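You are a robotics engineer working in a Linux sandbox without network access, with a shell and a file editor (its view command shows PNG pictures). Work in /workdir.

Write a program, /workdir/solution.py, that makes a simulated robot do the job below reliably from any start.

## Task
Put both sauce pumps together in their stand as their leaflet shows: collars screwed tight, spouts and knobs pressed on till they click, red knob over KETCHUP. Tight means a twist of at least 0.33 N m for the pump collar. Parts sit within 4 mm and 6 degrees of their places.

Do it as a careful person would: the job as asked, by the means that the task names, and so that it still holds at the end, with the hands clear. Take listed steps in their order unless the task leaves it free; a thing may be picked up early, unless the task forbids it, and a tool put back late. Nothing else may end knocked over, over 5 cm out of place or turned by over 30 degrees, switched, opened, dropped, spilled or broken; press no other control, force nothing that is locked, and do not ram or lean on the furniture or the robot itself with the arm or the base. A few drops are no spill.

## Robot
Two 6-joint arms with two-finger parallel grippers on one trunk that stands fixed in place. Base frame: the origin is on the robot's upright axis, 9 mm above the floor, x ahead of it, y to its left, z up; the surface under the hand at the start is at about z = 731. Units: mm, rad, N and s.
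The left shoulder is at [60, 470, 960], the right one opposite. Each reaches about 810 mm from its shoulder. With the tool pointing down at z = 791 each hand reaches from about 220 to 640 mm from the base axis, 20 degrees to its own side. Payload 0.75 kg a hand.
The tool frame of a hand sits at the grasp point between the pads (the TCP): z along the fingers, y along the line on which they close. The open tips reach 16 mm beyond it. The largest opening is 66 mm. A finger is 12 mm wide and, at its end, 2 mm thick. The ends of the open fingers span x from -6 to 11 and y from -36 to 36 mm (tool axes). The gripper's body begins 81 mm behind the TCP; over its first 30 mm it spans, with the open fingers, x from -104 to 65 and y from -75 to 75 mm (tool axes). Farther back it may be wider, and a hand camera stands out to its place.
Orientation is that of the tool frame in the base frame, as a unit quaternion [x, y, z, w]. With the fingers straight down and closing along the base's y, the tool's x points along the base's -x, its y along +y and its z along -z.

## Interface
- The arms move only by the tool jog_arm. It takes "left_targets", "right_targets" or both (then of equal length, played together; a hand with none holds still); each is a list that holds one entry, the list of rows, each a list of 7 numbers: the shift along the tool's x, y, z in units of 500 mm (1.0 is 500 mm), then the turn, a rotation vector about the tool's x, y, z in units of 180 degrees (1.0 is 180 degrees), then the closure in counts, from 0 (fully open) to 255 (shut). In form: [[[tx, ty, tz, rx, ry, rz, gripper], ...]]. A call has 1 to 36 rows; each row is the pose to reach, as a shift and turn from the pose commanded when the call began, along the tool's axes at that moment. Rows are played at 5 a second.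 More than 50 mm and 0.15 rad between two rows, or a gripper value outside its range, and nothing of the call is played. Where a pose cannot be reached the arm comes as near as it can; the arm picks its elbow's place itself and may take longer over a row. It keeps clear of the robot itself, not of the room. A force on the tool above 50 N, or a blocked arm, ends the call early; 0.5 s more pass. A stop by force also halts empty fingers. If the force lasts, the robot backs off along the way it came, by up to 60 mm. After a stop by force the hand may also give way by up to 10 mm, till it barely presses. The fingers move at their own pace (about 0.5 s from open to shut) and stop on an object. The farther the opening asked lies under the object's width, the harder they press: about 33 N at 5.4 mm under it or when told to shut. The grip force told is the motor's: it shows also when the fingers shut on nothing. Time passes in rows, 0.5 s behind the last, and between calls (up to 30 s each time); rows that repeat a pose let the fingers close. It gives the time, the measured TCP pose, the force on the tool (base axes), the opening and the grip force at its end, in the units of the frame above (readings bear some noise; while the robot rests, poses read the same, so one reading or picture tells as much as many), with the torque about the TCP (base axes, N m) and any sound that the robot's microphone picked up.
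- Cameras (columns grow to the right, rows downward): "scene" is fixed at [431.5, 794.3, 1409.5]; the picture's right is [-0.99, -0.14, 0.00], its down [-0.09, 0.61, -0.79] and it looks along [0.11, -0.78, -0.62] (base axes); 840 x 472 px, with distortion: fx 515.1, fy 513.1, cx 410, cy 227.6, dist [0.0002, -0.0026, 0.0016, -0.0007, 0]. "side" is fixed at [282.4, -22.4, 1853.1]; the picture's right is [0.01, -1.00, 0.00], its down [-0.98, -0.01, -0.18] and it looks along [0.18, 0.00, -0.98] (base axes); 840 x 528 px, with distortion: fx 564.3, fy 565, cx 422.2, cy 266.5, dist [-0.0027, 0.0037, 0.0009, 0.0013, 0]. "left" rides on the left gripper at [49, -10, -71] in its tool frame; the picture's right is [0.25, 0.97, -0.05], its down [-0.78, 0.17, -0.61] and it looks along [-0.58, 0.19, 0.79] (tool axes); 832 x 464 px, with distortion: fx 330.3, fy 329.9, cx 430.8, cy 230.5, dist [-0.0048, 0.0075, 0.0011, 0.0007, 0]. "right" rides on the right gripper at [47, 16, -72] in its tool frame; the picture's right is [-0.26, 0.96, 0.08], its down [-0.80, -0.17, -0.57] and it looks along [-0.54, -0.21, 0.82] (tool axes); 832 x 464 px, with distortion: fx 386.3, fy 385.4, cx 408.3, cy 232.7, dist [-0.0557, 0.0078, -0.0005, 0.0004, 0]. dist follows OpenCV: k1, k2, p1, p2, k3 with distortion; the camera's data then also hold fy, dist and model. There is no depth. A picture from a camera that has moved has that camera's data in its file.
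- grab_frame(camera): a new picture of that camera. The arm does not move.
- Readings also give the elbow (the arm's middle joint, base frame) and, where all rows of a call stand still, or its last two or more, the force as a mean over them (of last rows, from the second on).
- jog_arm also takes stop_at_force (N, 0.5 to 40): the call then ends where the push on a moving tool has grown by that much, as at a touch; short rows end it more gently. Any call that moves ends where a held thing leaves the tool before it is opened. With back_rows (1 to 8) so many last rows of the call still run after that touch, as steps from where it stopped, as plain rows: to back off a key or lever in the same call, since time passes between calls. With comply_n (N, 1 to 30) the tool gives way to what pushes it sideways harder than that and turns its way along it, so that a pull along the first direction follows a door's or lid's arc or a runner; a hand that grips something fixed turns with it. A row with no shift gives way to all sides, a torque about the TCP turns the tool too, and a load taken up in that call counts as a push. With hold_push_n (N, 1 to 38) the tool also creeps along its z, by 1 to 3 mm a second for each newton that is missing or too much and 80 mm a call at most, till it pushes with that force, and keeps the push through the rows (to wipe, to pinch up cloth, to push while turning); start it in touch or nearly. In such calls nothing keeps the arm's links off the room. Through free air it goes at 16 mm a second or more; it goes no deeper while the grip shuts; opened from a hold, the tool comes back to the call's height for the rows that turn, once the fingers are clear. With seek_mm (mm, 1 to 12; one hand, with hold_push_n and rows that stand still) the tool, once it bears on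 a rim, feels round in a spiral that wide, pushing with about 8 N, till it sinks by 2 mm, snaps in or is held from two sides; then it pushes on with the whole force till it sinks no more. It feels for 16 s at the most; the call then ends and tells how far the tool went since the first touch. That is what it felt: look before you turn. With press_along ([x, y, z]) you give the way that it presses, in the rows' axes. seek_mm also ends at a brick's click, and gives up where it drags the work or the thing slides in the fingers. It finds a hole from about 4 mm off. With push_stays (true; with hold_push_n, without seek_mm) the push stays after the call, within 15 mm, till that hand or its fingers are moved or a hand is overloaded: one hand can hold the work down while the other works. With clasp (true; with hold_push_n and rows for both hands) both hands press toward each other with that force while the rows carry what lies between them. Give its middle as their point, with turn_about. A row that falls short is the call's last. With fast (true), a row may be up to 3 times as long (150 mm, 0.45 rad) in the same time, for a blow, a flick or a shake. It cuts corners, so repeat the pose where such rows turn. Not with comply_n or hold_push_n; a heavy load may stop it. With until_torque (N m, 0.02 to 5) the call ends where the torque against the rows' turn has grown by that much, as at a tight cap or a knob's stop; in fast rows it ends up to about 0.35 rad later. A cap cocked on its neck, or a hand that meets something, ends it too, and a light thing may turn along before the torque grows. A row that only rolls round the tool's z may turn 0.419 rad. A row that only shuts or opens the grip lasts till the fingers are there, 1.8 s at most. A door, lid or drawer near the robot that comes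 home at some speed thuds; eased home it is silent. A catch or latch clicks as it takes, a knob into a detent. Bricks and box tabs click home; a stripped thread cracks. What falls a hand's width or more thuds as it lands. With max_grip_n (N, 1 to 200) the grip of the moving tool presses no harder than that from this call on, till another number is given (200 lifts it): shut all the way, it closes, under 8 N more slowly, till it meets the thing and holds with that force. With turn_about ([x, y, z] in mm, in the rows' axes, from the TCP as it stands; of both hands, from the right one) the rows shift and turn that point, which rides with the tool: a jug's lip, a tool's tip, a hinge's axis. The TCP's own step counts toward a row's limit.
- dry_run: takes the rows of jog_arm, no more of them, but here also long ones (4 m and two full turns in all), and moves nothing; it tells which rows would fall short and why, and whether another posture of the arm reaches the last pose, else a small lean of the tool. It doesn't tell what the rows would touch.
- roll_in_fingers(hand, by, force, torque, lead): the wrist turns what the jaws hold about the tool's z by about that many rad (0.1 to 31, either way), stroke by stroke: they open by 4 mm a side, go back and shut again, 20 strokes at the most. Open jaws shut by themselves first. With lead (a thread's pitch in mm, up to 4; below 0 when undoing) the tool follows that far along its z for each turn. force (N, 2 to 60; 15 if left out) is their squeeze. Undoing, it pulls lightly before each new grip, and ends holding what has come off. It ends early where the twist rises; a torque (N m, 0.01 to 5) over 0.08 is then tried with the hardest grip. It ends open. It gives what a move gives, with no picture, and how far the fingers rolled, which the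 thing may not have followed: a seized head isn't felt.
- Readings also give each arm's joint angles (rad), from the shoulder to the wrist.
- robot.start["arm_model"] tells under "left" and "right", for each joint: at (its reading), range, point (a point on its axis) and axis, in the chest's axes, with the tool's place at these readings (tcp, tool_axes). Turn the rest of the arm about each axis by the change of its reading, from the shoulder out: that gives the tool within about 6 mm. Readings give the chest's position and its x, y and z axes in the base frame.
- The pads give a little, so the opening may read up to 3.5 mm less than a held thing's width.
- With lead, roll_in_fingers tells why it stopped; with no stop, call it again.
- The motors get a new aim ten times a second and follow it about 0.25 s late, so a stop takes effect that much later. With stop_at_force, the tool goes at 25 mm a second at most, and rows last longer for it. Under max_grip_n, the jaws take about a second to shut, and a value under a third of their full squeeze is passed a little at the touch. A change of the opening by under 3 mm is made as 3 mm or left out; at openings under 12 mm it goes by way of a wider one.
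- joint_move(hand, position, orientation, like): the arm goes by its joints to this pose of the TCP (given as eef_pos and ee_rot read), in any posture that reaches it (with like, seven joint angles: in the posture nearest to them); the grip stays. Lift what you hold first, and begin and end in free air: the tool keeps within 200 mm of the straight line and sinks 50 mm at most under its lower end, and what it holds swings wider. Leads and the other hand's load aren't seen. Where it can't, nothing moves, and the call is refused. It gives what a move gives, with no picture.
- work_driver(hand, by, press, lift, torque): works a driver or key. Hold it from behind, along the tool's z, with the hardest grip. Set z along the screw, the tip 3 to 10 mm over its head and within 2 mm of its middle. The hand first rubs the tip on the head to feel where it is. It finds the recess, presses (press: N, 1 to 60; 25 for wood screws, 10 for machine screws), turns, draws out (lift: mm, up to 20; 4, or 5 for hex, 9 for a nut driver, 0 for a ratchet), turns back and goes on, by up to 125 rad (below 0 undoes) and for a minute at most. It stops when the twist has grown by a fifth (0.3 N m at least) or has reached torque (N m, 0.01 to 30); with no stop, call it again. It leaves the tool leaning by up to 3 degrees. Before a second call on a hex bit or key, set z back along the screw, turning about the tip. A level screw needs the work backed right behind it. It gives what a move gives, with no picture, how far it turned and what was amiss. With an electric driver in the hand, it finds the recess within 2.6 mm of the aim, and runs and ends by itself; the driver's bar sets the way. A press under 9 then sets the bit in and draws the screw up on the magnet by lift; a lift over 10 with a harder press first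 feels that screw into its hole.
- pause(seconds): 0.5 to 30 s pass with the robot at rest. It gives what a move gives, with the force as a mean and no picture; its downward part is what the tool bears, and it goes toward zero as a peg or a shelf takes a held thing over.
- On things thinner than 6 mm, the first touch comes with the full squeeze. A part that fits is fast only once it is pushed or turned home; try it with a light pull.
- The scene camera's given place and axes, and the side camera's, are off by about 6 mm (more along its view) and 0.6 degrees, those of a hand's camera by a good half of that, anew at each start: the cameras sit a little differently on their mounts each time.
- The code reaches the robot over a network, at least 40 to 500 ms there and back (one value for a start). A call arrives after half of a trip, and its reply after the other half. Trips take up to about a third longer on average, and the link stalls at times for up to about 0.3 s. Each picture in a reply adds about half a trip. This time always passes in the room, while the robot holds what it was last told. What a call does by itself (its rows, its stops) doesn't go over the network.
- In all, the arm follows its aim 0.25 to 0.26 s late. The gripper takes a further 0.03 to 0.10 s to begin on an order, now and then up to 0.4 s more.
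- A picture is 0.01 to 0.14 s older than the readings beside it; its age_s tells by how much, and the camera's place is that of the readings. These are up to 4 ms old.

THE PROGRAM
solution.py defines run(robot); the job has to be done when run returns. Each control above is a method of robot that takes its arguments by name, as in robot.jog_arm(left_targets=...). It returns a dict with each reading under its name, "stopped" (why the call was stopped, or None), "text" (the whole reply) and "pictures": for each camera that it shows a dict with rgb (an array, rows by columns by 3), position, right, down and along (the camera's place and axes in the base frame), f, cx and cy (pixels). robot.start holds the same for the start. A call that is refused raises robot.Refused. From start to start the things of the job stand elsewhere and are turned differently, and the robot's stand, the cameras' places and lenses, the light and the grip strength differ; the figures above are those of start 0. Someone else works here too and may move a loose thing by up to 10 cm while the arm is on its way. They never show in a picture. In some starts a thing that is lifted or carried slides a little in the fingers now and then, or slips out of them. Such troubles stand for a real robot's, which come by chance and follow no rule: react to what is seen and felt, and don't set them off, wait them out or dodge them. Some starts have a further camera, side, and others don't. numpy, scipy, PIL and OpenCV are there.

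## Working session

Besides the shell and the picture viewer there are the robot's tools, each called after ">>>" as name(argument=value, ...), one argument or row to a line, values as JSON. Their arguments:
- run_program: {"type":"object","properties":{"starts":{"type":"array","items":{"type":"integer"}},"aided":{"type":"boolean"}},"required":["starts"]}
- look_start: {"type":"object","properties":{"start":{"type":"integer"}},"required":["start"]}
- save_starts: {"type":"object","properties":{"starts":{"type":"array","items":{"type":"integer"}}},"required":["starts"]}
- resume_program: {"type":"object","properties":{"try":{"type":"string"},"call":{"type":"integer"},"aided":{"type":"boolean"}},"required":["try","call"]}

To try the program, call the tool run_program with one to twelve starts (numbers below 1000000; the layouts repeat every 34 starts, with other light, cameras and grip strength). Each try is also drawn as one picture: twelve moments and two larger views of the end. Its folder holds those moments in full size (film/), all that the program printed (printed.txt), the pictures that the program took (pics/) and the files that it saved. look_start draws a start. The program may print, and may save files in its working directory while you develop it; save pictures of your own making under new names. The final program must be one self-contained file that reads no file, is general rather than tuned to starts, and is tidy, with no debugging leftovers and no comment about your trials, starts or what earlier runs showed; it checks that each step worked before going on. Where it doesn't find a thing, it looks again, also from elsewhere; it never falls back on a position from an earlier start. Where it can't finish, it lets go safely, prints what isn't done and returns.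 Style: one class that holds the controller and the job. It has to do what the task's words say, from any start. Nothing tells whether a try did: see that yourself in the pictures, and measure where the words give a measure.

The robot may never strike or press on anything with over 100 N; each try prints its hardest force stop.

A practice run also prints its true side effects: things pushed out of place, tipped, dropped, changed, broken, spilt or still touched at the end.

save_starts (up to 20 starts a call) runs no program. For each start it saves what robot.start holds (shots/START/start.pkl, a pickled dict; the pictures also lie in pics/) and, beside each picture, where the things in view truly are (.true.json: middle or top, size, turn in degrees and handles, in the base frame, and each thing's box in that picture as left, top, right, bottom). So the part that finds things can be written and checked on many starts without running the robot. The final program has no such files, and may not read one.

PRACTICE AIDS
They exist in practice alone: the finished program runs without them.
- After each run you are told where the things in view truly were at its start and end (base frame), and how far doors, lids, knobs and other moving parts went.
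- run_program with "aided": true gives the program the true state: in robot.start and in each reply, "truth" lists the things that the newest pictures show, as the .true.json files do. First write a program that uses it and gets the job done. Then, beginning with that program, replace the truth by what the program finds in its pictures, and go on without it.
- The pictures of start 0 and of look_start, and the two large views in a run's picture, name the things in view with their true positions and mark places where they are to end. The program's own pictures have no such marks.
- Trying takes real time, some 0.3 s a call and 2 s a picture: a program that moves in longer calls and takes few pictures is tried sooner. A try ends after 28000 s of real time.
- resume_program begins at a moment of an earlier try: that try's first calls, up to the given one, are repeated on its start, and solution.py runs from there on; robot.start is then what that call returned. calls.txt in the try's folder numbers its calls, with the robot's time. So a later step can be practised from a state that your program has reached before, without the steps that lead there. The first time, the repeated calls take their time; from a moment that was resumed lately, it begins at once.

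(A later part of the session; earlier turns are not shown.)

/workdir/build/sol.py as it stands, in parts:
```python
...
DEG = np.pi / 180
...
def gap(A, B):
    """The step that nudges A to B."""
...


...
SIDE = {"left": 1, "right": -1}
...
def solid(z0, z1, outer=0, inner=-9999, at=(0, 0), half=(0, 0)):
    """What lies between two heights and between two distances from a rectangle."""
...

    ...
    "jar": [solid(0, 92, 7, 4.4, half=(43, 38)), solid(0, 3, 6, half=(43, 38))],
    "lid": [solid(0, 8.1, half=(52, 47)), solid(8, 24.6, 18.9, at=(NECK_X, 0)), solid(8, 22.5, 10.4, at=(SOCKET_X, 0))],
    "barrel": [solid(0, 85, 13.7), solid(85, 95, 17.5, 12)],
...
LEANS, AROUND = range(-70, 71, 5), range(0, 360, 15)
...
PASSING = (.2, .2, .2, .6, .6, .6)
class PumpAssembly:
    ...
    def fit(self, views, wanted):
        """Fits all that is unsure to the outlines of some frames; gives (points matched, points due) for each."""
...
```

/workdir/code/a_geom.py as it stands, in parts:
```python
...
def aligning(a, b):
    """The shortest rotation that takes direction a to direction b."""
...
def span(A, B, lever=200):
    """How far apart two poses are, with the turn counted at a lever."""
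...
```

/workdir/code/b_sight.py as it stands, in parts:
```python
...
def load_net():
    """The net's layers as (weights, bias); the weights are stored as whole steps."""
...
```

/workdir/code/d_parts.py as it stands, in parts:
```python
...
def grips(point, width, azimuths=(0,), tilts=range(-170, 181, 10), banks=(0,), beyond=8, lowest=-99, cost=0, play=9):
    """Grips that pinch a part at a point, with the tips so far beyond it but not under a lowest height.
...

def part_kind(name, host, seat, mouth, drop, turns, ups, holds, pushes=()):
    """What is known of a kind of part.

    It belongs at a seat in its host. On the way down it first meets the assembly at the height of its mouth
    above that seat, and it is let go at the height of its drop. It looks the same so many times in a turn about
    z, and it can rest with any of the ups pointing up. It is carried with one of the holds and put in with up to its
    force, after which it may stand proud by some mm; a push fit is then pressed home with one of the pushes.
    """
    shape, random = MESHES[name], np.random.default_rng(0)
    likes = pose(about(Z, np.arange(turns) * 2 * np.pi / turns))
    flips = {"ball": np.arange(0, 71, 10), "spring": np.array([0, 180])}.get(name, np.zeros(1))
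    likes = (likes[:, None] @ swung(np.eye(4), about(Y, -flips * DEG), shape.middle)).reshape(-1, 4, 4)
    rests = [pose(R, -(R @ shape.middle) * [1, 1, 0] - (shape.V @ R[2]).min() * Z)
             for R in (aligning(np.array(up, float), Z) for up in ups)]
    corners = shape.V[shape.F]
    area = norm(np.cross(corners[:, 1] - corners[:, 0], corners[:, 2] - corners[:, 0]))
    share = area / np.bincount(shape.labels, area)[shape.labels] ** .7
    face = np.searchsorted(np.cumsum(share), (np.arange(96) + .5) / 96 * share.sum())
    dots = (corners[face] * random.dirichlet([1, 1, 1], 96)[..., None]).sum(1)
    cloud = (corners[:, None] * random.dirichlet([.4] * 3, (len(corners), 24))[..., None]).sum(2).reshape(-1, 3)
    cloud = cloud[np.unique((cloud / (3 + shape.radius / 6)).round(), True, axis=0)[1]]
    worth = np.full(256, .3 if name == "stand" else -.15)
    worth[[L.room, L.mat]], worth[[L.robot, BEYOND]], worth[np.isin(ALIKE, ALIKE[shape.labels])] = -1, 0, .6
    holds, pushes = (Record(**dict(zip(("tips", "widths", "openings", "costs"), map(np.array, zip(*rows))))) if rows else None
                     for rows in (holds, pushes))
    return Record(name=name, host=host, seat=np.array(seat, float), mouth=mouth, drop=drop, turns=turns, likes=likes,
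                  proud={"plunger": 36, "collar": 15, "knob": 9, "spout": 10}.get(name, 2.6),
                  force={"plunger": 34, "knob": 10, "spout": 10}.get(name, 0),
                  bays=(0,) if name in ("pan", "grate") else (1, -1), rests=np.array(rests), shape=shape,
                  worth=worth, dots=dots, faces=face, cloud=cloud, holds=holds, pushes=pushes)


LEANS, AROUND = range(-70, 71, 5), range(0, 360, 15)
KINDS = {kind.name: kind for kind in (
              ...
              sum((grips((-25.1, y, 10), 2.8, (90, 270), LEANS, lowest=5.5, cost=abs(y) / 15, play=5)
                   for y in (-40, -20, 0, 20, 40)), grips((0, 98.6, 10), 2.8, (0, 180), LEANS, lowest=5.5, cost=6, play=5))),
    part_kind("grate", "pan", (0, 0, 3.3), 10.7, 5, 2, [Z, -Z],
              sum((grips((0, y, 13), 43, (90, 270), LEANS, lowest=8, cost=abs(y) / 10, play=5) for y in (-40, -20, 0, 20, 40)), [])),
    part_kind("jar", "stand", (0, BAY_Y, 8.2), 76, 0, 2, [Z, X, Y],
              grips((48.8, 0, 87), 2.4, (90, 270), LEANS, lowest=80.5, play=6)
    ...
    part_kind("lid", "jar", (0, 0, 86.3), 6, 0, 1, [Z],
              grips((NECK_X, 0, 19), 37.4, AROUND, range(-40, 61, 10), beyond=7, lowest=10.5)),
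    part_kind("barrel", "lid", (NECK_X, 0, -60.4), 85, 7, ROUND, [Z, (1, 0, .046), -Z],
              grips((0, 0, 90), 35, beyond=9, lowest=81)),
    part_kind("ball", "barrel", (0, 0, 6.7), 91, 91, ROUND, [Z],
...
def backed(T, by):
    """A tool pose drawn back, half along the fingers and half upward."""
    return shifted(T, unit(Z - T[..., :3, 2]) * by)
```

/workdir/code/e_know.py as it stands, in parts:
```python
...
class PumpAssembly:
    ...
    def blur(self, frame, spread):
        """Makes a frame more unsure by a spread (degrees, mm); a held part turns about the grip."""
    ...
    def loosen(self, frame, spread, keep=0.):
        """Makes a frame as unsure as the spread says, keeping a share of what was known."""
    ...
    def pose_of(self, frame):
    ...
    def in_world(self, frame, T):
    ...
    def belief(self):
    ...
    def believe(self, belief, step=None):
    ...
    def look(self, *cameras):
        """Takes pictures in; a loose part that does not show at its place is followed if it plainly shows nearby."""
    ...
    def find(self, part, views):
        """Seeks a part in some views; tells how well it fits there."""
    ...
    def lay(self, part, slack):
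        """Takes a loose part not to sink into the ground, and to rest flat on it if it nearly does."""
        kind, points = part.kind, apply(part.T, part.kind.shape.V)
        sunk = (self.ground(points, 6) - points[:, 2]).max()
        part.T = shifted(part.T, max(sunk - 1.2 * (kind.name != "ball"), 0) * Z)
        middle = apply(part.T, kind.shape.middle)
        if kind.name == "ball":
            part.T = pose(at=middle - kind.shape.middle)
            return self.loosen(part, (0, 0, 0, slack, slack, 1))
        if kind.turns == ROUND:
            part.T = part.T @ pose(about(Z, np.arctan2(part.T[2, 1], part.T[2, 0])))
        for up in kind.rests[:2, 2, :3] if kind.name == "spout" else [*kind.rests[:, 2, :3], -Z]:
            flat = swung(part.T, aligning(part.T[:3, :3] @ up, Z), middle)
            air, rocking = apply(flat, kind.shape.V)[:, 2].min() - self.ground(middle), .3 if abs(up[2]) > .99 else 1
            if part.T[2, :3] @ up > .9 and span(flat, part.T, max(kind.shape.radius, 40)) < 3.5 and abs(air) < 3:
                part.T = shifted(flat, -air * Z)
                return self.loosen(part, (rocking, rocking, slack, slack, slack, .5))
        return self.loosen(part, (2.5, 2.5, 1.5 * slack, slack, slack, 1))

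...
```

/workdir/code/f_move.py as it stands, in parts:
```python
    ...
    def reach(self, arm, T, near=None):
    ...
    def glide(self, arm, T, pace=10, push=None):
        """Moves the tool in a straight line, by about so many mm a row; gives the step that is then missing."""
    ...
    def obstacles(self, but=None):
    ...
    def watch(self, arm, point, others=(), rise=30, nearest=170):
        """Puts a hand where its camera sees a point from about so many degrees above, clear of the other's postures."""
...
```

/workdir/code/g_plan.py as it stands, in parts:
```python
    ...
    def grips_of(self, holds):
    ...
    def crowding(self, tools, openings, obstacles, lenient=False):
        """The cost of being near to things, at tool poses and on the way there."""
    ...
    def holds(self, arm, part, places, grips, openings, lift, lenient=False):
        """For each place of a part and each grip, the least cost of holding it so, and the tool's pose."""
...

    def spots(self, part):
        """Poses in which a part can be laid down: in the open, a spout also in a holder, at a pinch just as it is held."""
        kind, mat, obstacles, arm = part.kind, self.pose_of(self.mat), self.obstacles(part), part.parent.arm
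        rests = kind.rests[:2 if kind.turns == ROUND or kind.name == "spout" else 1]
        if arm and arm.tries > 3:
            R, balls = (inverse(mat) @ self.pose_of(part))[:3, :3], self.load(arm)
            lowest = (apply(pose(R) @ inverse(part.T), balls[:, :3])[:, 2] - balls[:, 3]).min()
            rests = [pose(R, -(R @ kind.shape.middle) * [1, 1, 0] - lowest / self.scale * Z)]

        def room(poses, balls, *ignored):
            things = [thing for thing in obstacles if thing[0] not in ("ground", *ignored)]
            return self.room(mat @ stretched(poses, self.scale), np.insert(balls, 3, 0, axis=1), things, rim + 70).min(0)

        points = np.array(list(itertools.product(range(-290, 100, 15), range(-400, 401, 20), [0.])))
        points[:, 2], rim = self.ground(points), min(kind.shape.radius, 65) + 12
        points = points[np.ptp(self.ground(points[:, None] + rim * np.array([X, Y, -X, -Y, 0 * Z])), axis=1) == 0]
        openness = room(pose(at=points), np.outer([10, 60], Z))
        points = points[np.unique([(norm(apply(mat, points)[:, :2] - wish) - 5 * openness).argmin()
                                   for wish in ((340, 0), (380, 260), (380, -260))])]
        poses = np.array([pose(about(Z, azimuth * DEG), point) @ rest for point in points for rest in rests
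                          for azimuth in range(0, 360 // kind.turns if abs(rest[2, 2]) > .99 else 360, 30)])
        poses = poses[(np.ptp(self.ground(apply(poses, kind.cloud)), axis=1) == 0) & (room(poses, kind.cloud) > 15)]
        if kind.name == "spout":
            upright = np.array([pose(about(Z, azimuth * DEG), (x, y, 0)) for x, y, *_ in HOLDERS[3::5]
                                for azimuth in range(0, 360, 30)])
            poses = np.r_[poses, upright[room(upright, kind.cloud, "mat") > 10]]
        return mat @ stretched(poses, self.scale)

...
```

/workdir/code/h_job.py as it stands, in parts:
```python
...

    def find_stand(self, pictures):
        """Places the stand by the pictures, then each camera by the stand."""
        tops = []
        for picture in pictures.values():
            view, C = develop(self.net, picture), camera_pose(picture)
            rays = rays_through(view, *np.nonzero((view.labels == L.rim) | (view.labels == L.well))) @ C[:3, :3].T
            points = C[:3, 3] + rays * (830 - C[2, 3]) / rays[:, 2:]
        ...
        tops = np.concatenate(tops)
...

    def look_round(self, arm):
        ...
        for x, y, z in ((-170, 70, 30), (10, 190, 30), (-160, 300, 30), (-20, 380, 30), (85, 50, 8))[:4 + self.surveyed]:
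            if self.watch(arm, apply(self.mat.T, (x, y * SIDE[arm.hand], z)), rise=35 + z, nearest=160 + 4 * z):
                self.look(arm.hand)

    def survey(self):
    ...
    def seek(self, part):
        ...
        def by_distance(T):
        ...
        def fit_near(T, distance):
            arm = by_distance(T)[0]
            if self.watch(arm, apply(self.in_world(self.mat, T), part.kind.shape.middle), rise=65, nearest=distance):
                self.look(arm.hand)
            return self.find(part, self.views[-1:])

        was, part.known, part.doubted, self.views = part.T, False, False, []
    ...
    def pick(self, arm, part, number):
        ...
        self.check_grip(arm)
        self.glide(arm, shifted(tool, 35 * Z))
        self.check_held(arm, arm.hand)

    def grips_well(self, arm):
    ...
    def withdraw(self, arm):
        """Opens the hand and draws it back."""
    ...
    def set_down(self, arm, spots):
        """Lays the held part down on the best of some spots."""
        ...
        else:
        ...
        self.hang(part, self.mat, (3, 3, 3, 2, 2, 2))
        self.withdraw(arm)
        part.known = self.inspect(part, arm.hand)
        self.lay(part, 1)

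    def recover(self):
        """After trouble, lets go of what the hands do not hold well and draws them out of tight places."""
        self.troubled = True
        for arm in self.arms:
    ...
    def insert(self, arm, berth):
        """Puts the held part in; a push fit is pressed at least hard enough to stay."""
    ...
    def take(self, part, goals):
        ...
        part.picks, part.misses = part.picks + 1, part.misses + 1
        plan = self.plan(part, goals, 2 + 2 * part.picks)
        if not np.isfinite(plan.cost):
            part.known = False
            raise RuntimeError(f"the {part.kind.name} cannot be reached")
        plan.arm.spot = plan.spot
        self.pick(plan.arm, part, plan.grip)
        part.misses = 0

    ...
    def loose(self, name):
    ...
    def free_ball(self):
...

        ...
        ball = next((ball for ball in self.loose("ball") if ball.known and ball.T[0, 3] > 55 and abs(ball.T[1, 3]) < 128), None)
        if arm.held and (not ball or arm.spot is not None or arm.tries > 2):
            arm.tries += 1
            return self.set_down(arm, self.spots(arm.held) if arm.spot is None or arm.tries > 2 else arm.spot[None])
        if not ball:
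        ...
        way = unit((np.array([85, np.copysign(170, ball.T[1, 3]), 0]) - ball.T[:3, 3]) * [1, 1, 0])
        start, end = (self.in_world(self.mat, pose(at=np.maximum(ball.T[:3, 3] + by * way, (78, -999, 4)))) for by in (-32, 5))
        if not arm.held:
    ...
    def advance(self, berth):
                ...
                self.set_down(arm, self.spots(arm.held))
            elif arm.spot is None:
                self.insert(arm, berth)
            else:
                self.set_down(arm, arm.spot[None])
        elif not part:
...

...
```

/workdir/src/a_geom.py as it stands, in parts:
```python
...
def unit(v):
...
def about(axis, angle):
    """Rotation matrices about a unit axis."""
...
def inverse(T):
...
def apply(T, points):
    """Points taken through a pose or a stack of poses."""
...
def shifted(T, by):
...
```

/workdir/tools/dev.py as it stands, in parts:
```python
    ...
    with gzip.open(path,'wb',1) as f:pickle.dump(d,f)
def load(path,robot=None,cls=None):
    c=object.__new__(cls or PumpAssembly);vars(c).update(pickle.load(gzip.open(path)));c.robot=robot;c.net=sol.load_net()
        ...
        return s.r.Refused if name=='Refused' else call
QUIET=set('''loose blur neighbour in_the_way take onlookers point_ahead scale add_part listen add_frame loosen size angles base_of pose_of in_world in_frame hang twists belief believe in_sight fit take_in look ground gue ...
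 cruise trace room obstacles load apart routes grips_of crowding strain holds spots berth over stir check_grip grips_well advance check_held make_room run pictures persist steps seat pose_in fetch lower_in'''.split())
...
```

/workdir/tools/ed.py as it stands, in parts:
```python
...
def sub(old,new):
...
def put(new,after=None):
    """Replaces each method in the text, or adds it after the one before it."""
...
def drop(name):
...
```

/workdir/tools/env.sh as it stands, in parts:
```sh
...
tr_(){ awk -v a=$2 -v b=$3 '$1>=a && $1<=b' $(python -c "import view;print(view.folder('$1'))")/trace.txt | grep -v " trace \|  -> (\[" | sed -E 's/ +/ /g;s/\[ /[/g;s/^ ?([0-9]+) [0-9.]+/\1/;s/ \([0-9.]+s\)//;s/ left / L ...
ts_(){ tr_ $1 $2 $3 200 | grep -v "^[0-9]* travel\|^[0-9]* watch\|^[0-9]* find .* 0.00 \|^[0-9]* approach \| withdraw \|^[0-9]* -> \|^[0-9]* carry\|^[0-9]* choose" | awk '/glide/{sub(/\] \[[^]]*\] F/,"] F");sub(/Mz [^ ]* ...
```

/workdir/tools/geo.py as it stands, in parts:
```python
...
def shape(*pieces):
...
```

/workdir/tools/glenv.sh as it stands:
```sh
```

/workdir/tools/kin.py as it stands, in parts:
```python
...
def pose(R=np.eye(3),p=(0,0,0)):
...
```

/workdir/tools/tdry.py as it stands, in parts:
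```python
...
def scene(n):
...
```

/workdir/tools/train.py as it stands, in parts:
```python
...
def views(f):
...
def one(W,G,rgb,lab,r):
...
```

```bash
cd /workdir && . tools/env.sh && cat > /tmp/chain.sh <<'E'
cd /workdir; . tools/env.sh
while pgrep -f tools/synth.py >/dev/null; do sleep 5; done
python tools/cutouts.py && train2 n6 36000 .002 .65 data/n5.npy
E
bgrun /tmp/chain.log bash /tmp/chain.sh; cat > /tmp/a.py <<'E'
from dev import *
import dev
net=sol.load_net();sol.load_net=lambda:net
n=0
for f in sorted(glob.glob('runs/02[12]_*/state*.pkl')):
    c=load(f)
    if not c.views:continue
    v=c.views[-1];arm=[a for a in c.arms if span(c.pose_of(v.camera),c.pose_of(c.cameras[a.hand]))<1]
    if not arm:continue
    arm=arm[0];v.camera=c.cameras[arm.hand];v.moves=c.moves;w=c.landmarks+c.parts;b=c.belief();n+=1
    def q(t):return sum(t[x.number,0] for x in w)/(sum(t[x.number,1] for x in w)+10)
    C=c.pose_of(v.camera);q0=q(c.fit([v],w))
    if q0>.58:continue
    c.believe(b);c.blur(arm.tool,np.multiply(PASSING,5));q1=q(c.fit([v],w));e=gap(np.eye(4),inverse(C)@c.pose_of(v.camera))
    print(f[5:],arm.hand,round(q0,2),round(q1,2),e[:3]/DEG,e[3:],np.degrees(arm.q).round())
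print(n)
E
timeout 500 python /tmp/a.py
```

```text
021_start69/state_0158_pick.pkl left 0.51 0.51 [ 0.  -0.1 -0. ] [ 0.4  0.2 -0.3] [-65.  40.  78.   8.  41. -26.]
021_start69/state_0226_insert.pkl left 0.57 0.57 [ 0.1 -0.  -0.1] [ 0.7  0.7 -1. ] [-14.  24. 106. 103. -41. -72.]
021_start71/state_0094_insert.pkl right 0.53 0.54 [ 0.  -0.1 -0.1] [ 0.   0.3 -0.6] [ 29.  41.  78.  -8.  66. 123.]
021_start71/state_0120_insert.pkl left 0.55 0.53 [ 0. -0. -0.] [-0.  0. -0.] [-39.  63.  34.  42.  45. -61.]
021_start71/state_0196_insert.pkl left 0.54 0.56 [-0.3 -0.   0.2] [-0.1 -1.5 -0.3] [-37.  23. 139.  11. -34.  -6.]
021_start71/state_0301_insert.pkl right 0.57 0.57 [ 0.1 -0.   0.1] [-0.7  0.6 -0.5] [ 14.  46.  69.  60.  52. -91.]
021_start71/state_0439_insert.pkl left 0.53 0.54 [-0.   0.1 -0.1] [-0.1  0.2  0.1] [-57.  47.  70.  16.  54. 113.]
021_start71/state_0765_pick.pkl left 0.47 0.47 [-0.3  0.2 -1. ] [ 0.7  0.3 -1.3] [-40.  46.  50.  12.  34. -18.]
021_start71/state_0765_put_in.pkl left 0.47 0.47 [-0.3  0.2 -1. ] [ 0.7  0.3 -1.3] [-40.  46.  50.  12.  34. -18.]
021_start71/state_0791_insert.pkl right 0.46 0.49 [-0.1  0.   0.3] [-0.1  0.7 -0. ] [  45.   45.   80.   53.   52. -101.]
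021_start71/state_0863_pick.pkl right 0.56 0.51 [ 0.8 -0.1  0.2] [ 1.   2.2 -1.4] [ 38.  36.  90. -10.  67. -51.]
021_start71/state_0863_recover.pkl right 0.56 0.51 [ 0.8 -0.1  0.2] [ 1.   2.2 -1.4] [ 38.  36.  90. -10.  67. -51.]
021_start71/state_0871_set_down.pkl right 0.35 0.35 [-0. -0. -0.] [ 0.   0.1 -0.1] [20. 48. 78. 18. 93.  8.]
021_start71/state_0895_recover.pkl right 0.46 0.45 [-0.   0.1  0. ] [-0.1 -0.2  0.3] [ -10.   60.   65. -110.  -69.   62.]
021_start71/state_0918_recover.pkl right 0.45 0.47 [-0.1  0.   0. ] [-0.1 -0.1 -0.2] [ -10.   61.   64. -110.  -70.   60.]
021_start71/state_0943_recover.pkl right 0.48 0.49 [ 0.  -0.6 -0.2] [ 1.   0.3 -0.2] [ 19.  44. 102.  55. -35. -30.]
021_start71/state_0952_pick.pkl right 0.51 0.51 [0.3 0.  0. ] [-0.2  0.5 -1.1] [19. 39. 88. 17. 79.  5.]
021_start71/state_0954_pick.pkl right 0.48 0.51 [ 0.3 -0.1  0.1] [ 0.3  0.6 -0.6] [ 38.  36.  90. -10.  66. -50.]
021_start71/state_0954_recover.pkl right 0.48 0.51 [ 0.3 -0.1  0.1] [ 0.3  0.6 -0.6] [ 38.  36.  90. -10.  66. -50.]
021_start71/state_0976_insert.pkl right 0.53 0.52 [ 0.2 -0.1  0.1] [ 0.2 -0.6 -0.3] [ 39.  37.  91. -12.  66. -51.]
021_start75/state_0249_insert.pkl right 0.56 0.56 [-0.1 -0.1  0.1] [ 0.4 -0.1 -0.3] [  30.   30.   92.   46.   53. -101.]
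021_start75/state_0307_pick.pkl right 0.43 0.42 [ 0.  -0.1 -0. ] [0.2 0.1 0. ] [  -8.   42.   92.   43.   63. -131.]
021_start75/state_0307_recover.pkl right 0.43 0.42 [ 0.  -0.1 -0. ] [0.2 0.1 0. ] [  -8.   42.   92.   43.   63. -131.]
021_start75/state_0387_pick.pkl right 0.56 0.6 [ 0.1 -0.1 -0.2] [ 0.4  0.6 -0.2] [ 7. 50. 50. -2. 82. -1.]
021_start75/state_0395_insert.pkl right 0.57 0.6 [ 0.3  0.3 -0. ] [-1.2  0.6  0.2] [   7.   50.   61.   -2.   52. -102.]
021_start75/state_0395_recover.pkl right 0.57 0.6 [ 0.3  0.3 -0. ] [-1.2  0.6  0.2] [   7.   50.   61.   -2.   52. -102.]
021_start75/state_0434_insert.pkl left 0.55 0.57 [-0.1  0.1  0. ] [-0.5 -0.4 -0.6] [-16.  37.  86. -49.  44.  88.]
021_start75/state_0469_insert.pkl right 0.57 0.57 [0. 0. 0.] [-0.2  0.1 -0. ] [ 22.  51.  59.  41.  58. -87.]
021_start75/state_0503_insert.pkl left 0.48 0.47 [0.  0.1 0. ] [-0.6  0.1 -0. ] [-65.  50.  70.  49.  46. -93.]
021_start75/state_0634_screw.pkl left 0.58 0.58 [-0.1 -0.  -0. ] [-0.  -0.4 -0.4] [-40.  35.  58.  -8.  59.  18.]
021_start75/state_0708_insert.pkl left 0.46 0.46 [-0.2 -0.1 -0.1] [ 0.4 -0.3 -0.2] [-13.  41.  86. -45.  60. 112.]
021_start75/state_0740_pick.pkl left 0.44 0.44 [0.  0.1 0. ] [-0.   0.5 -0.6] [-39.  41.  52.   0.  45.   0.]
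021_start75/state_0740_put_in.pkl left 0.44 0.44 [0.  0.1 0. ] [-0.   0.5 -0.6] [-39.  41.  52.   0.  45.   0.]
021_start75/state_0748_insert.pkl right 0.31 0.31 [-0.1  0.1 -0.1] [-0.2 -0.2 -0.2] [   8.   44.   79.   43.   64. -115.]
021_start75/state_0766_pick.pkl left 0.57 0.56 [-0.1 -0.  -0. ] [ 0.  -0.3 -0.2] [-41.  35.  58.  -8.  58.  17.]
021_start75/state_0766_put_in.pkl left 0.57 0.56 [-0.1 -0.  -0. ] [ 0.  -0.3 -0.2] [-41.  35.  58.  -8.  58.  17.]
021_start75/state_0774_set_down.pkl left 0.48 0.51 [ 0.2 -0.1 -0.1] [ 0.4  0.6 -0.2] [-14.  22. 120.  11.  17. 100.]
021_start75/state_0789_pick.pkl left 0.27 0.25 [-0.  -0.1 -0.1] [ 0.2 -0.2 -0.1] [  2.  35. 125.  52. -58. -21.]
021_start75/state_0799_insert.pkl left 0.45 0.44 [ 0.1 -0.  -0. ] [ 0.2  0.3 -0. ] [ -7.  61.  40. -20. 100. 134.]
021_start75/state_0810_recover.pkl right 0.54 0.55 [-0. -0.  0.] [-0.1  0.  -0. ] [ 42.  22.  97.  23.  27. -40.]
021_start75/state_0811_insert.pkl right 0.56 0.55 [-0.1  0.  -0. ] [-0.1 -0.2 -0.6] [ 42.  22.  97.  22.  27. -40.]
021_start75/state_0822_set_down.pkl right 0.56 0.6 [ 0.1  0.  -0. ] [-0.  -0.2 -0.1] [ 42.  22.  96.  23.  28. -41.]
021_start75/state_1013_set_down.pkl right 0.46 0.44 [-0.1 -0.   0.2] [-0.1 -0.4  0.3] [  -7.   38.  101. -107.  -51.   46.]
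021_start75/state_1039_insert.pkl left 0.56 0.56 [ 0.  0. -0.] [-0.1  0.2  0.1] [-50.  26.  93.   6.  22. -11.]
021_start75/state_1039_recover.pkl left 0.56 0.56 [ 0.  0. -0.] [-0.1  0.2  0.1] [-50.  26.  93.   6.  22. -11.]
021_start75/state_1043_recover.pkl left 0.56 0.55 [-0.1  0.  -0. ] [ 0.  -0.2 -0.3] [-50.  26.  93.   6.  22. -11.]
021_start75/state_1043_set_down.pkl left 0.56 0.55 [-0.1  0.  -0. ] [ 0.  -0.2 -0.3] [-50.  26.  93.   6.  22. -11.]
021_start75/state_1085_insert.pkl right 0.49 0.49 [-0.  0.  0.] [-0.1 -0.2  0.2] [  7.  33.  96.  31.  24. -56.]
021_start75/state_1103_push_home.pkl left 0.56 0.55 [ 0.1  0.1 -0. ] [-0.6  0.3  0.2] [-51.  25.  93.   6.  22. -12.]
022_start46/state_0333_recover.pkl right 0.56 0.57 [ 0.1 -0.1  0. ] [ 0.1  0.2 -0.2] [ 12.  64.  35.  39.  78. -90.]
022_start46/state_0333_seek.pkl right 0.56 0.57 [ 0.1 -0.1  0. ] [ 0.1  0.2 -0.2] [ 12.  64.  35.  39.  78. -90.]
022_start46/state_0341_recover.pkl right 0.57 0.59 [ 0. -0.  0.] [0.  0.1 0.1] [ 12.  65.  35.  39.  78. -90.]
022_start46/state_0341_seek.pkl right 0.57 0.59 [ 0. -0.  0.] [0.  0.1 0.1] [ 12.  65.  35.  39.  78. -90.]
022_start46/state_0349_recover.pkl right 0.54 0.54 [ 0. -0. -0.] [ 0.2 -0.1  0.4] [ 12.  65.  34.  39.  79. -89.]
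022_start46/state_0349_seek.pkl right 0.54 0.54 [ 0. -0. -0.] [ 0.2 -0.1  0.4] [ 12.  65.  34.  39.  79. -89.]
022_start46/state_0365_recover.pkl right 0.56 0.57 [ 0.1 -0.   0.1] [-0.1  0.1 -0.3] [ 12.  64.  37.  39.  77. -90.]
022_start46/state_0365_seek.pkl right 0.56 0.57 [ 0.1 -0.   0.1] [-0.1  0.1 -0.3] [ 12.  64.  37.  39.  77. -90.]
022_start46/state_0389_recover.pkl right 0.56 0.57 [ 0.1 -0.   0. ] [ 0.1  0.2 -0.1] [ 12.  66.  33.  39.  79. -89.]
022_start46/state_0389_seek.pkl right 0.56 0.57 [ 0.1 -0.   0. ] [ 0.1  0.2 -0.1] [ 12.  66.  33.  39.  79. -89.]
022_start46/state_0393_recover.pkl right 0.57 0.58 [0. 0. 0.] [-0.2 -0.1 -0.2] [ 12.  66.  32.  39.  79. -89.]
022_start46/state_0393_seek.pkl right 0.57 0.58 [0. 0. 0.] [-0.2 -0.1 -0.2] [ 12.  66.  32.  39.  79. -89.]
022_start46/state_0397_recover.pkl right 0.55 0.55 [-0.  0. -0.] [0.2 0.1 0.6] [ 12.  65.  33.  39.  79. -89.]
022_start46/state_0397_seek.pkl right 0.55 0.55 [-0.  0. -0.] [0.2 0.1 0.6] [ 12.  65.  33.  39.  79. -89.]
022_start46/state_0401_recover.pkl right 0.57 0.57 [0.  0.1 0. ] [-0.3  0.1 -0. ] [ 12.  65.  34.  39.  79. -90.]
022_start46/state_0401_seek.pkl right 0.57 0.57 [0.  0.1 0. ] [-0.3  0.1 -0. ] [ 12.  65.  34.  39.  79. -90.]
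022_start88/state_0181_seek.pkl left 0.57 0.58 [ 0. -0. -0.] [ 0.2 -0.1  0.2] [ -5.  40.  89. -63.  46. 106.]
405
```

```bash
cd /workdir && . tools/env.sh && cat > /tmp/e.py <<'E'
from ed import *
sub('''def part_kind(name,''','''def resting(shape, ups):
    """Poses in which a mesh touches the ground over the origin, each with one of some directions pointing up."""
    return np.array([pose(R, -(R @ shape.middle) * [1, 1, 0] - (shape.V @ R[2]).min() * Z)
                     for R in (aligning(np.array(up, float), Z) for up in ups)])


def part_kind(name,''')
sub('''    rests = [pose(R, -(R @ shape.middle) * [1, 1, 0] - (shape.V @ R[2]).min() * Z)
             for R in (aligning(np.array(up, float), Z) for up in ups)]
''','')
sub('rests=np.array(rests), shape','rests=resting(shape, ups), shape')
sub('''LEANS, AROUND = range(-70, 71, 5), range(0, 360, 15)''','''LEANS, BELOW, AROUND = range(-70, 71, 5), range(115, 246, 5), range(0, 360, 15)
TIPPED = [(*side, rise) for side in ((1, 0), (-1, 0), (0, 1), (0, -1)) for rise in (.85, .5)]''')
sub('''grips((0, 98.6, 10), 2.8, (0, 180), LEANS, lowest=5.5, cost=6, play=5))),''','''grips((0, 98.6, 10), 2.8, (0, 180), LEANS, lowest=5.5, cost=6, play=5))
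              + sum((grips((0, y, 6), 53, (90, 270), beyond=3, cost=3, play=6) for y in (-30, 0, 30)), [])),''')
sub('''lowest=8, cost=abs(y) / 10, play=5) for y in (-40, -20, 0, 20, 40)), [])),''','''lowest=8, cost=abs(y) / 10, play=5)
                   + grips((0, y, 6), 43, (90, 270), BELOW, beyond=4, play=5) for y in (-40, -20, 0, 20, 40)), [])),''')
sub('''range(-40, 61, 10), beyond=7, lowest=10.5)),''','''range(-40, 61, 10), beyond=7, lowest=10.5)
              + sum((grips((x, y, 0), 2, (0, 180), BELOW, beyond=2, play=6) for x in (-20, 0, 20) for y in (39.5, -39.5)), [])),''')
sub('''grips((0, 0, 90), 35, beyond=9, lowest=81)),''','''grips((0, 0, 90), 35, beyond=9, lowest=81) + grips((0, 0, 90), 35, beyond=2, cost=4)),''')
sub('(78, -999, 4)','(78, -999, 5.5)')
sub('''            part.T = pose(at=middle - kind.shape.middle)
            return self.loosen(part, (0, 0, 0, slack, slack, 1))''','''            part.T, part.flat = pose(at=middle - kind.shape.middle), sunk > -3
            return self.loosen(part, (0, 0, 0, slack, slack, 1))''')
sub('''                part.T = shifted(flat, -air * Z)
''','''                part.T, part.flat = shifted(flat, -air * Z), True
''')
sub('''        part.T = shifted(part.T, max(sunk - 1.2 * (kind.name != "ball"), 0) * Z)
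''','''        part.T, part.flat = shifted(part.T, max(sunk - 1.2 * (kind.name != "ball"), 0) * Z), False
''')
sub('''            arm = by_distance(T)[0]
            if self.watch(arm, apply(self.in_world(self.mat, T), part.kind.shape.middle), rise=65, nearest=distance):
                self.look(arm.hand)
            return self.find(part, self.views[-1:])
''','''            (near, far), point = by_distance(T), apply(self.in_world(self.mat, T), part.kind.shape.middle)
            self.look_from([near, far], point, 65, distance)
            if self.find(part, self.views[-1:]) and not (part.flat and part.fit > PLAIN):
                point = apply(self.pose_of(part), part.kind.shape.middle)
                self.look_from([far, near], point, 40, 160 + part.kind.shape.radius)
                self.find(part, self.views[-2:])
            return part.fit
''')
sub('''            if self.watch(arm, apply(self.mat.T, (x, y * SIDE[arm.hand], z)), rise=35 + z, nearest=160 + 4 * z):
                self.look(arm.hand)
''','''            self.look_from([arm], apply(self.mat.T, (x, y * SIDE[arm.hand], z)), 35 + z, 160 + 4 * z)
''')
put('''    def look_from(self, arms, point, rise, nearest):
        """Takes a view of a point with the first of some hands that can get one."""
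        for arm in arms:
            if self.watch(arm, point, rise=rise, nearest=nearest):
                return self.look(arm.hand)
''',after='find_stand')
sub('''                self.withdraw(arm)
                continue
            ways = np.array([shifted(here, by * Z) if arm.held else backed(here, by / 2) for by in range(0, 101, 20)])
            room = self.room(ways, self.load(arm), self.obstacles(), 8).min(0)
            if room.argmax():
                self.glide(arm, ways[room.argmax()])
''','''                self.withdraw(arm)
            else:
                self.get_clear(arm, 8)
''')
put('''    def get_clear(self, arm, wanted):
        """Draws a hand back, or straight up if it holds a part, until it has the room that is wanted."""
        here = self.pose_of(arm.tool)
        ways = np.array([shifted(here, by * Z) if arm.held else backed(here, by / 2) for by in range(0, 101, 20)])
        room = self.room(ways, self.load(arm), self.obstacles(), 8).min(0).clip(None, wanted)
        best = (room - 99 * (self.reach(arm, ways)[1] < -.05)).argmax()
        if best:
            self.glide(arm, ways[best])
''',after='withdraw')
sub('''        self.glide(arm, shifted(tool, 35 * Z))
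''','''        self.glide(arm, shifted(tool, 35 * Z))
        self.get_clear(arm, -3)
''')
sub('''    def spots(self, part):
        """Poses in which a part can be laid down: in the open, a spout also in a holder, at a pinch just as it is held."""''','''    def spots(self, part):
        """Poses in which a part can be laid down: in the open, a spout also in a holder, at a pinch just as it is held.

        A flat part that lies upside down is stood on its edge so that it settles right side up.
        """''')
sub('''        if arm and arm.tries > 3:
''','''        if self.overturned(part):
            rests = resting(kind.shape, TIPPED)
        if arm and arm.tries > 3:
''')
put('''    def overturned(self, part):
        return part.shape in ("pan", "grate", "lid") and part.parent is self.mat and part.T[2, 2] < -.2
''',after='holds')
sub('''        plan = self.plan(part, goals, 2 + 2 * part.picks)
''','''        tipped = self.spots(part) if self.overturned(part) else None
        plan = self.plan(part, goals, 2 + 2 * part.picks) if tipped is None else self.plan(part, tipped, np.inf)
''')
sub('''        plan.arm.spot = plan.spot
''','''        plan.arm.spots = tipped if plan.spot is None else plan.spot[None]
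''')
sub('''(not ball or arm.spot is not None or''','''(not ball or arm.spots is not None or''')
sub('''if arm.spot is None or arm.tries > 2 else arm.spot[None])''','''if arm.spots is None or arm.tries > 2 else arm.spots)''')
sub('''            elif arm.spot is None:
                self.insert(arm, berth)
            else:
                self.set_down(arm, arm.spot[None])''','''            elif arm.spots is None:
                self.insert(arm, berth)
            else:
                self.set_down(arm, arm.spots)''')
E
python /tmp/e.py && python tools/build.py && cat > tools/tflip.py <<'E'
from tdry import *
for n in (3,12,20):
    c=scene(n)
    for name,up in (('pan',-Z),('grate',-Z),('lid',-Z),('barrel',-Z),('collar',-Z),('knob',-Z),('jar',X),('pan',X),('grate',X)):
        p=c.loose(name)[0];T=p.T;row=[]
        for at,yaw in(((-240,0,-10),0),((-240,150,-10),60),((-240,-200,-10),100)):
            p.T=pose(about(Z,yaw*DEG),at)@resting(p.kind.shape,[up])[0];t=time.process_time();sp=c.spots(p) if c.overturned(p) else None
            pl=c.plan(p,sp,np.inf) if sp is not None else c.plan(p,c.in_world(c.stand,pose(at=(-93,0,8) if name in('pan','grate') else (0,54,8 if name=='jar' else 100)))[None],4);row.append(f'{pl.cost:.1f}{"*"*(pl.spot is not None)} ({time.process_time()-t:.0f}s)')
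        p.T=T;print(n,name,up,*row)
E
python tools/tflip.py
```

```text
1975 lines 439446 bytes
3 pan [-0. -0. -1.] 7.6 (9s) 7.4 (9s) 7.3 (9s)
3 grate [-0. -0. -1.] 3.7 (5s) 3.3 (5s) 3.3 (5s)
3 lid [-0. -0. -1.] inf (7s) inf (7s) inf (8s)
3 barrel [-0. -0. -1.] 15.3* (1s) 15.1* (1s) 15.8* (1s)
3 collar [-0. -0. -1.] 8.7* (1s) 8.4* (1s) 9.1* (1s)
3 knob [-0. -0. -1.] 12.1* (1s) 11.5* (1s) 12.3* (1s)
3 jar [1. 0. 0.] 4.2 (0s) 8.7* (0s) 9.4* (0s)
3 pan [1. 0. 0.] 16.0 (0s) 20.7 (0s) 15.3 (0s)
3 grate [1. 0. 0.] inf (0s) inf (0s) inf (0s)
12 pan [-0. -0. -1.] 7.2 (7s) 7.3 (7s) inf (20s)
12 grate [-0. -0. -1.] 3.1 (5s) 3.6 (5s) inf (15s)
12 lid [-0. -0. -1.] inf (7s) inf (7s) inf (7s)
12 barrel [-0. -0. -1.] 15.6* (2s) 15.2* (2s) 16.1* (2s)
12 collar [-0. -0. -1.] 8.6* (1s) 8.5* (1s) 9.2* (1s)
12 knob [-0. -0. -1.] 11.6* (1s) 11.4* (1s) 12.6* (1s)
12 jar [1. 0. 0.] inf (0s) 3.2 (0s) 3.3 (0s)
12 pan [1. 0. 0.] inf (0s) 15.2 (0s) inf (0s)
12 grate [1. 0. 0.] inf (0s) inf (0s) inf (0s)
20 pan [-0. -0. -1.] 7.6 (5s) 7.9 (5s) 7.1 (5s)
20 grate [-0. -0. -1.] 3.6 (6s) 3.3 (6s) 3.6 (6s)
20 lid [-0. -0. -1.] inf (4s) inf (5s) inf (5s)
20 barrel [-0. -0. -1.] 15.9* (1s) 15.1* (1s) 15.8* (1s)
20 collar [-0. -0. -1.] 8.2* (1s) 8.2* (1s) 8.0* (1s)
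20 knob [-0. -0. -1.] 11.3* (1s) 11.4* (1s) 11.2* (1s)
20 jar [1. 0. 0.] inf (0s) 5.0 (0s) 3.1 (0s)
20 pan [1. 0. 0.] 23.0 (0s) 26.3* (0s) inf (0s)
20 grate [1. 0. 0.] inf (0s) inf (0s) inf (0s)
```

```bash
cd /workdir && . tools/env.sh && cat > /tmp/e.py <<'E'
from ed import *
drop('overturned')
sub('''    def spots(self, part):''','''    def spots(self, part, tipped=False):''')
sub('''        A flat part that lies upside down is stood on its edge so that it settles right side up.
''','''        A tipped part is stood on its edge so that it settles right side up.
''')
sub('''        if self.overturned(part):
''','''        if tipped:
''')
sub('''        tipped = self.spots(part) if self.overturned(part) else None
        plan = self.plan(part, goals, 2 + 2 * part.picks) if tipped is None else self.plan(part, tipped, np.inf)
''','''        plan, tipped = self.plan(part, goals, 2 + 2 * part.picks), None
        if not np.isfinite(plan.cost) and part.T[2, 2] < .6:
            tipped = self.spots(part, tipped=True)
            plan = self.plan(part, tipped, 99)
''')
sub('''    "lid": [solid(0, 8.1, half=(52, 47)), solid(8,''','''    "lid": [solid(6, 8.1, half=(52, 47)), solid(0, 6, 0, -2, half=(45.5, 40.5)),
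            solid(8,''')
sub('''for y in (-30, 0, 30)), [])),''','''for y in (-30, 0, 30)), [])
              + edge_grips(21, 0, 14)),''')
sub('''for y in (-40, -20, 0, 20, 40)), [])),
    part_kind("jar"''','''for y in (-40, -20, 0, 20, 40)), [])
              + edge_grips(18, 0, 16)),
    part_kind("jar"''')
sub('''for y in (39.5, -39.5)), [])),''','''for y in (39.5, -39.5)), [])
              + edge_grips(0, 39, 8) + edge_grips(0, -39, 8) + edge_grips(45, 0, 8) + edge_grips(-46, 0, 8)),''')
sub('''def resting(''','''def edge_grips(x, y, thickness):
    """Grips on both faces of a flat part at a point of its edge."""
    found = grips((np.hypot(x, y), 0, thickness / 2), thickness, (90,), range(-60, 61, 15), (90,), beyond=3, cost=4, play=6)
    return [(pose(about(Z, np.arctan2(y, x))) @ tips, *rest) for tips, *rest in found]


def resting(''')
E
python /tmp/e.py && python tools/build.py && python -c "
from sol import *
np.set_printoptions(precision=2,suppress=True);print(edge_grips(21,0,14)[4][0],edge_grips(0,-39,8)[4][0])"; sed -i 's/c.spots(p) if c.overturned(p) else None/c.spots(p,True) if name in("pan","grate","lid") else None/;s/sp,np.inf/sp,99/;s/(3,12,20)/(3,)/;s/(.barrel.,-Z),(.collar.,-Z),(.knob.,-Z),/("lid",X),("lid",Y),/' tools/tflip.py; python tools/tflip.py
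```

```text
1984 lines 439888 bytes
[[-0. -0. -1. 18.]
 [-1.  0.  0.  0.]
 [ 0.  1. -0.  7.]
 [ 0.  0.  0.  1.]] [[ -1.   0.   0.   0.]
 [  0.   0.   1. -36.]
 [  0.   1.  -0.   4.]
 [  0.   0.   0.   1.]]
3 pan [-0. -0. -1.] 7.6 (9s) 7.4 (9s) 7.3 (9s)
3 grate [-0. -0. -1.] 3.7 (5s) 3.3 (5s) 3.3 (5s)
3 lid [-0. -0. -1.] inf (10s) inf (10s) inf (10s)
3 lid [1. 0. 0.] 2.4 (8s) 2.1 (8s) 2.3 (7s)
3 lid [0. 1. 0.] 3.5 (8s) 6.5 (8s) 3.0 (8s)
3 jar [1. 0. 0.] 4.2 (0s) 8.7* (0s) 9.4* (0s)
3 pan [1. 0. 0.] 7.5 (9s) 8.7 (9s) 8.6 (9s)
3 grate [1. 0. 0.] 5.3 (5s) 6.5 (5s) 6.4 (5s)
```

```bash
cd /workdir && . tools/env.sh && cat > /tmp/a.py <<'E'
from tdry import *
c=scene(3);p=c.loose('lid')[0];k=p.kind;p.T=pose(at=(-240,0,-10))@resting(k.shape,[-Z])[0]
g,o=c.grips_of(k.holds),k.holds.openings;i=np.flatnonzero(k.holds.widths==2);g,o=g[i],o[i]
own=c.crowding(g,o,[('lid',np.eye(4),c.scale)]);print(len(i),np.isfinite(own).sum(),own.min())
sp=c.spots(p,True);print(len(sp))
for a in c.arms:
    s=c.holds(a,p,c.pose_of(p)[None],g,o,35)[0][0];e=c.holds(a,p,sp,g,o,20)[0].min(0)
    f=lambda m:sorted(set(np.degrees(np.arccos(-g[np.isfinite(m),2,2])).round()*np.sign(g[np.isfinite(m),2,0])))
    print(np.array(f(own)),np.array(f(s)),np.array(f(e)))
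E
python /tmp/a.py
```

```text
324 48 2.319561004638672
288
[-180. -175. -170.  165.  170.  175.] [-180. -175. -170. -165. -160. -155. -150. -145. -140. -135. -130. -125.  120.  125.  130.  135.  140.  145.  150.  155.  160.  165.  170.  175.] [-145. -140. -135. -130. -125. -120. -115.  115.  120.  125.  130.]
[-180. -175. -170.  165.  170.  175.] [-180. -175. -170. -165. -160. -155. -150. -145. -140. -135. -130. -125.  120.  125.  130.  135.  140.  145.  150.  155.  160.  165.  170.  175.] [-145. -140. -135. -130. -125. -120. -115.  115.  120.  125.  130.]
```

```bash
cd /workdir && . tools/env.sh && python - <<'E'
from ed import *
sub('grips((x, y, 0), 2, (0, 180), BELOW, beyond=2, play=6)','grips((x, y, -1.3), 2, (0, 180), BELOW, beyond=3, play=6)')
E
python tools/build.py && sed -i 's/^def load(path,robot=None,cls=None):/&/;s/        if not hasattr(p,.misses.)/        if not hasattr(p,"flat"):p.flat=True\n&/' tools/dev.py && sed -i "s/^QUIET=set('''loose/QUIET=set('''look_from get_clear loose/" tools/dev.py && python /tmp/a.py | cut -c1-200; cat tools/mock.py | head -40; timeout 500 python tools/mock.py 018_20 .03 | tail -5
```

```text
1984 lines 439891 bytes
324 52 2.119507074356079
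288
[-180. -175. -170. -165.  165.  170.  175.] [-180. -175. -170. -165. -160. -155. -150. -145. -140. -135. -130. -125.  120.  125.  130.  135.  140.  145.  150.  155.  160.  165.  170.  175.] [-145. -14
[-180. -175. -170. -165.  165.  170.  175.] [-180. -175. -170. -165. -160. -155. -150. -145. -140. -135. -130. -125.  120.  125.  130.  135.  140.  145.  150.  155.  160.  165.  170.  175.] [-145. -14
"""python tools/mock.py RUN [P_TROUBLE]: runs the flow without physics or pictures, to catch errors; trace in /tmp/mock_startN"""
import dev,view,sys,random
from dev import *
d=view.folder(sys.argv[1]);p=float((sys.argv[2:]+[0])[0]);w='/tmp/mock_start'+d.split('_start')[1];os.makedirs(w,exist_ok=True);os.chdir(w);OPT['keep']=[];OPT['patience']=9999;random.seed(1)
class Fake:
    Refused=type('Refused',(Exception,),{});start={};t=0
    def reply(s,k={},**more):
        r=dict(text='',stopped=None,time=s.t)
        for a in c.arms:
            q=s.q[a.hand];T=links(a.shoulder,q)[3];h=a.hand
            if h+'_targets' in k:
                v=np.array(k[h+'_targets'][0][-1]);A=a.aim@pose(turn(v[3:6]*np.pi),v[:3]*500)
                if norm((A-T)[:3,3])>40:T=A;q=joints(a.shoulder,A,a.q)[0]
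            r.update({h+'_eef_pos':T[:3,3],h+'_ee_rot':Rotation.from_matrix(T[:3,:3]).as_quat(),h+'_joint angles':np.insert(q*np.where([1,0,0,1,0,1],-SIDE[h],1),2,0),h+'_gripper_width':a.opening or (a.grasp if random.random()>p/4 else 0),h+'_contact_force':np.zeros(3),h+'_moment':np.array([0,0,.7*any(getattr(x,'turned',0)>17 and not x.home for x in c.parts)])})
        return {**r,**more}
    def jog_arm(s,**k):
        n=len(next(v for x,v in k.items() if 'targets' in x)[0]);assert 0<n<37;s.t+=n*.2+.7;return s.reply(k,stopped='blocked' if random.random()<p/4 else None,text='heard: snap'*s.hard)
    def joint_move(s,**k):return s.reply()
    def pause(s,**k):return s.reply()
F=Fake();F.hard=False
class Mock(Dev):
    def pictures(c,*n):F.t+=.7*len(n);return {x:0 for x in n}
    def take_in(c,pictures):
        for x in c.parts:x.fit=None if random.random()>p/3 else 0.
        for x in c.parts:
            if x.kind.name=='collar' and x.bay:x.turned=getattr(x,'turned',0)+1.3;x.T=pose(at=x.kind.seat+max(8-x.turned/2.2,0)*Z)
        return 1
    def hop(c,arm,q):F.q[arm.hand]=q;return super().hop(arm,q)
    def fit(c,*a):return np.zeros((len(c.frames),2))
    def find(c,part,views):
        if part.kind.name in('ball','spring') and part.bay:return 0
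        c.hang(part,c.mat,np.zeros(6))
        if not part.known:part.T=first[part.number]
        part.known=True;part.fit=.8;return .8
    def drive(c,arm,path,push=None):
        F.q[arm.hand]=np.array(path[-1])-c.offsets[arm.slot];F.hard=bool(push is not None and push[2]<-20);return super().drive(arm,path,push)
R=Logged(F);c=load(sorted(glob.glob(d+'/state_*put_in.pkl'))[0],R,Mock);F.q={a.hand:a.q for a in c.arms};first={x.number:x.T for x in c.parts}
c.run();print('calls',R.n,'time',round(F.t))
Trouble: the barrel is not in the grip
Trouble: the left arm was blocked
Trouble: the right arm was blocked
Both pumps are put together.
calls 469 time 1300
```

```bash
cd /workdir && . tools/env.sh && python - <<'E'
from ed import *
sub('''    """A tool pose drawn back, half along the fingers and half upward."""
    return shifted(T, unit(Z - T[..., :3, 2]) * by)''','''    """A tool pose drawn back, half along the fingers and half along z."""
    return shifted(T, unit(Z * np.sign(.3 - T[..., 2, 2:3]) - T[..., :3, 2]) * by)''')
E
python tools/build.py; python tools/tflip.py 2>&1 | grep lid; cat > dev.json <<'E'
{"minutes": 16, "patience": 170, "until": "barrel", "drops": ["pan", "grate", "jar", "lid"], "per": {"110": {"skip": ["pan", "grate"], "drops": ["jar", "jar", "lid", "lid"]}, "111": {"skip": ["pan", "grate"], "drops": ["lid", "lid", "lid"]}, "107": {"until": "jar", "drops": ["pan", "pan", "grate", "grate"]}, "109": {"until": "jar", "drops": ["pan", "pan", "grate", "grate"]}, "112": {"until": "jar", "drops": ["pan", "pan", "pan"]}, "113": {"until": "jar", "drops": ["grate", "grate", "grate"]}}}
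E
```

```text
1984 lines 439923 bytes
3 lid [-0. -0. -1.] 5.3 (8s) 4.5 (8s) 4.5 (8s)
3 lid [1. 0. 0.] 2.4 (8s) 2.1 (9s) 2.3 (9s)
3 lid [0. 1. 0.] 3.5 (9s) 6.5 (8s) 3.0 (8s)
```

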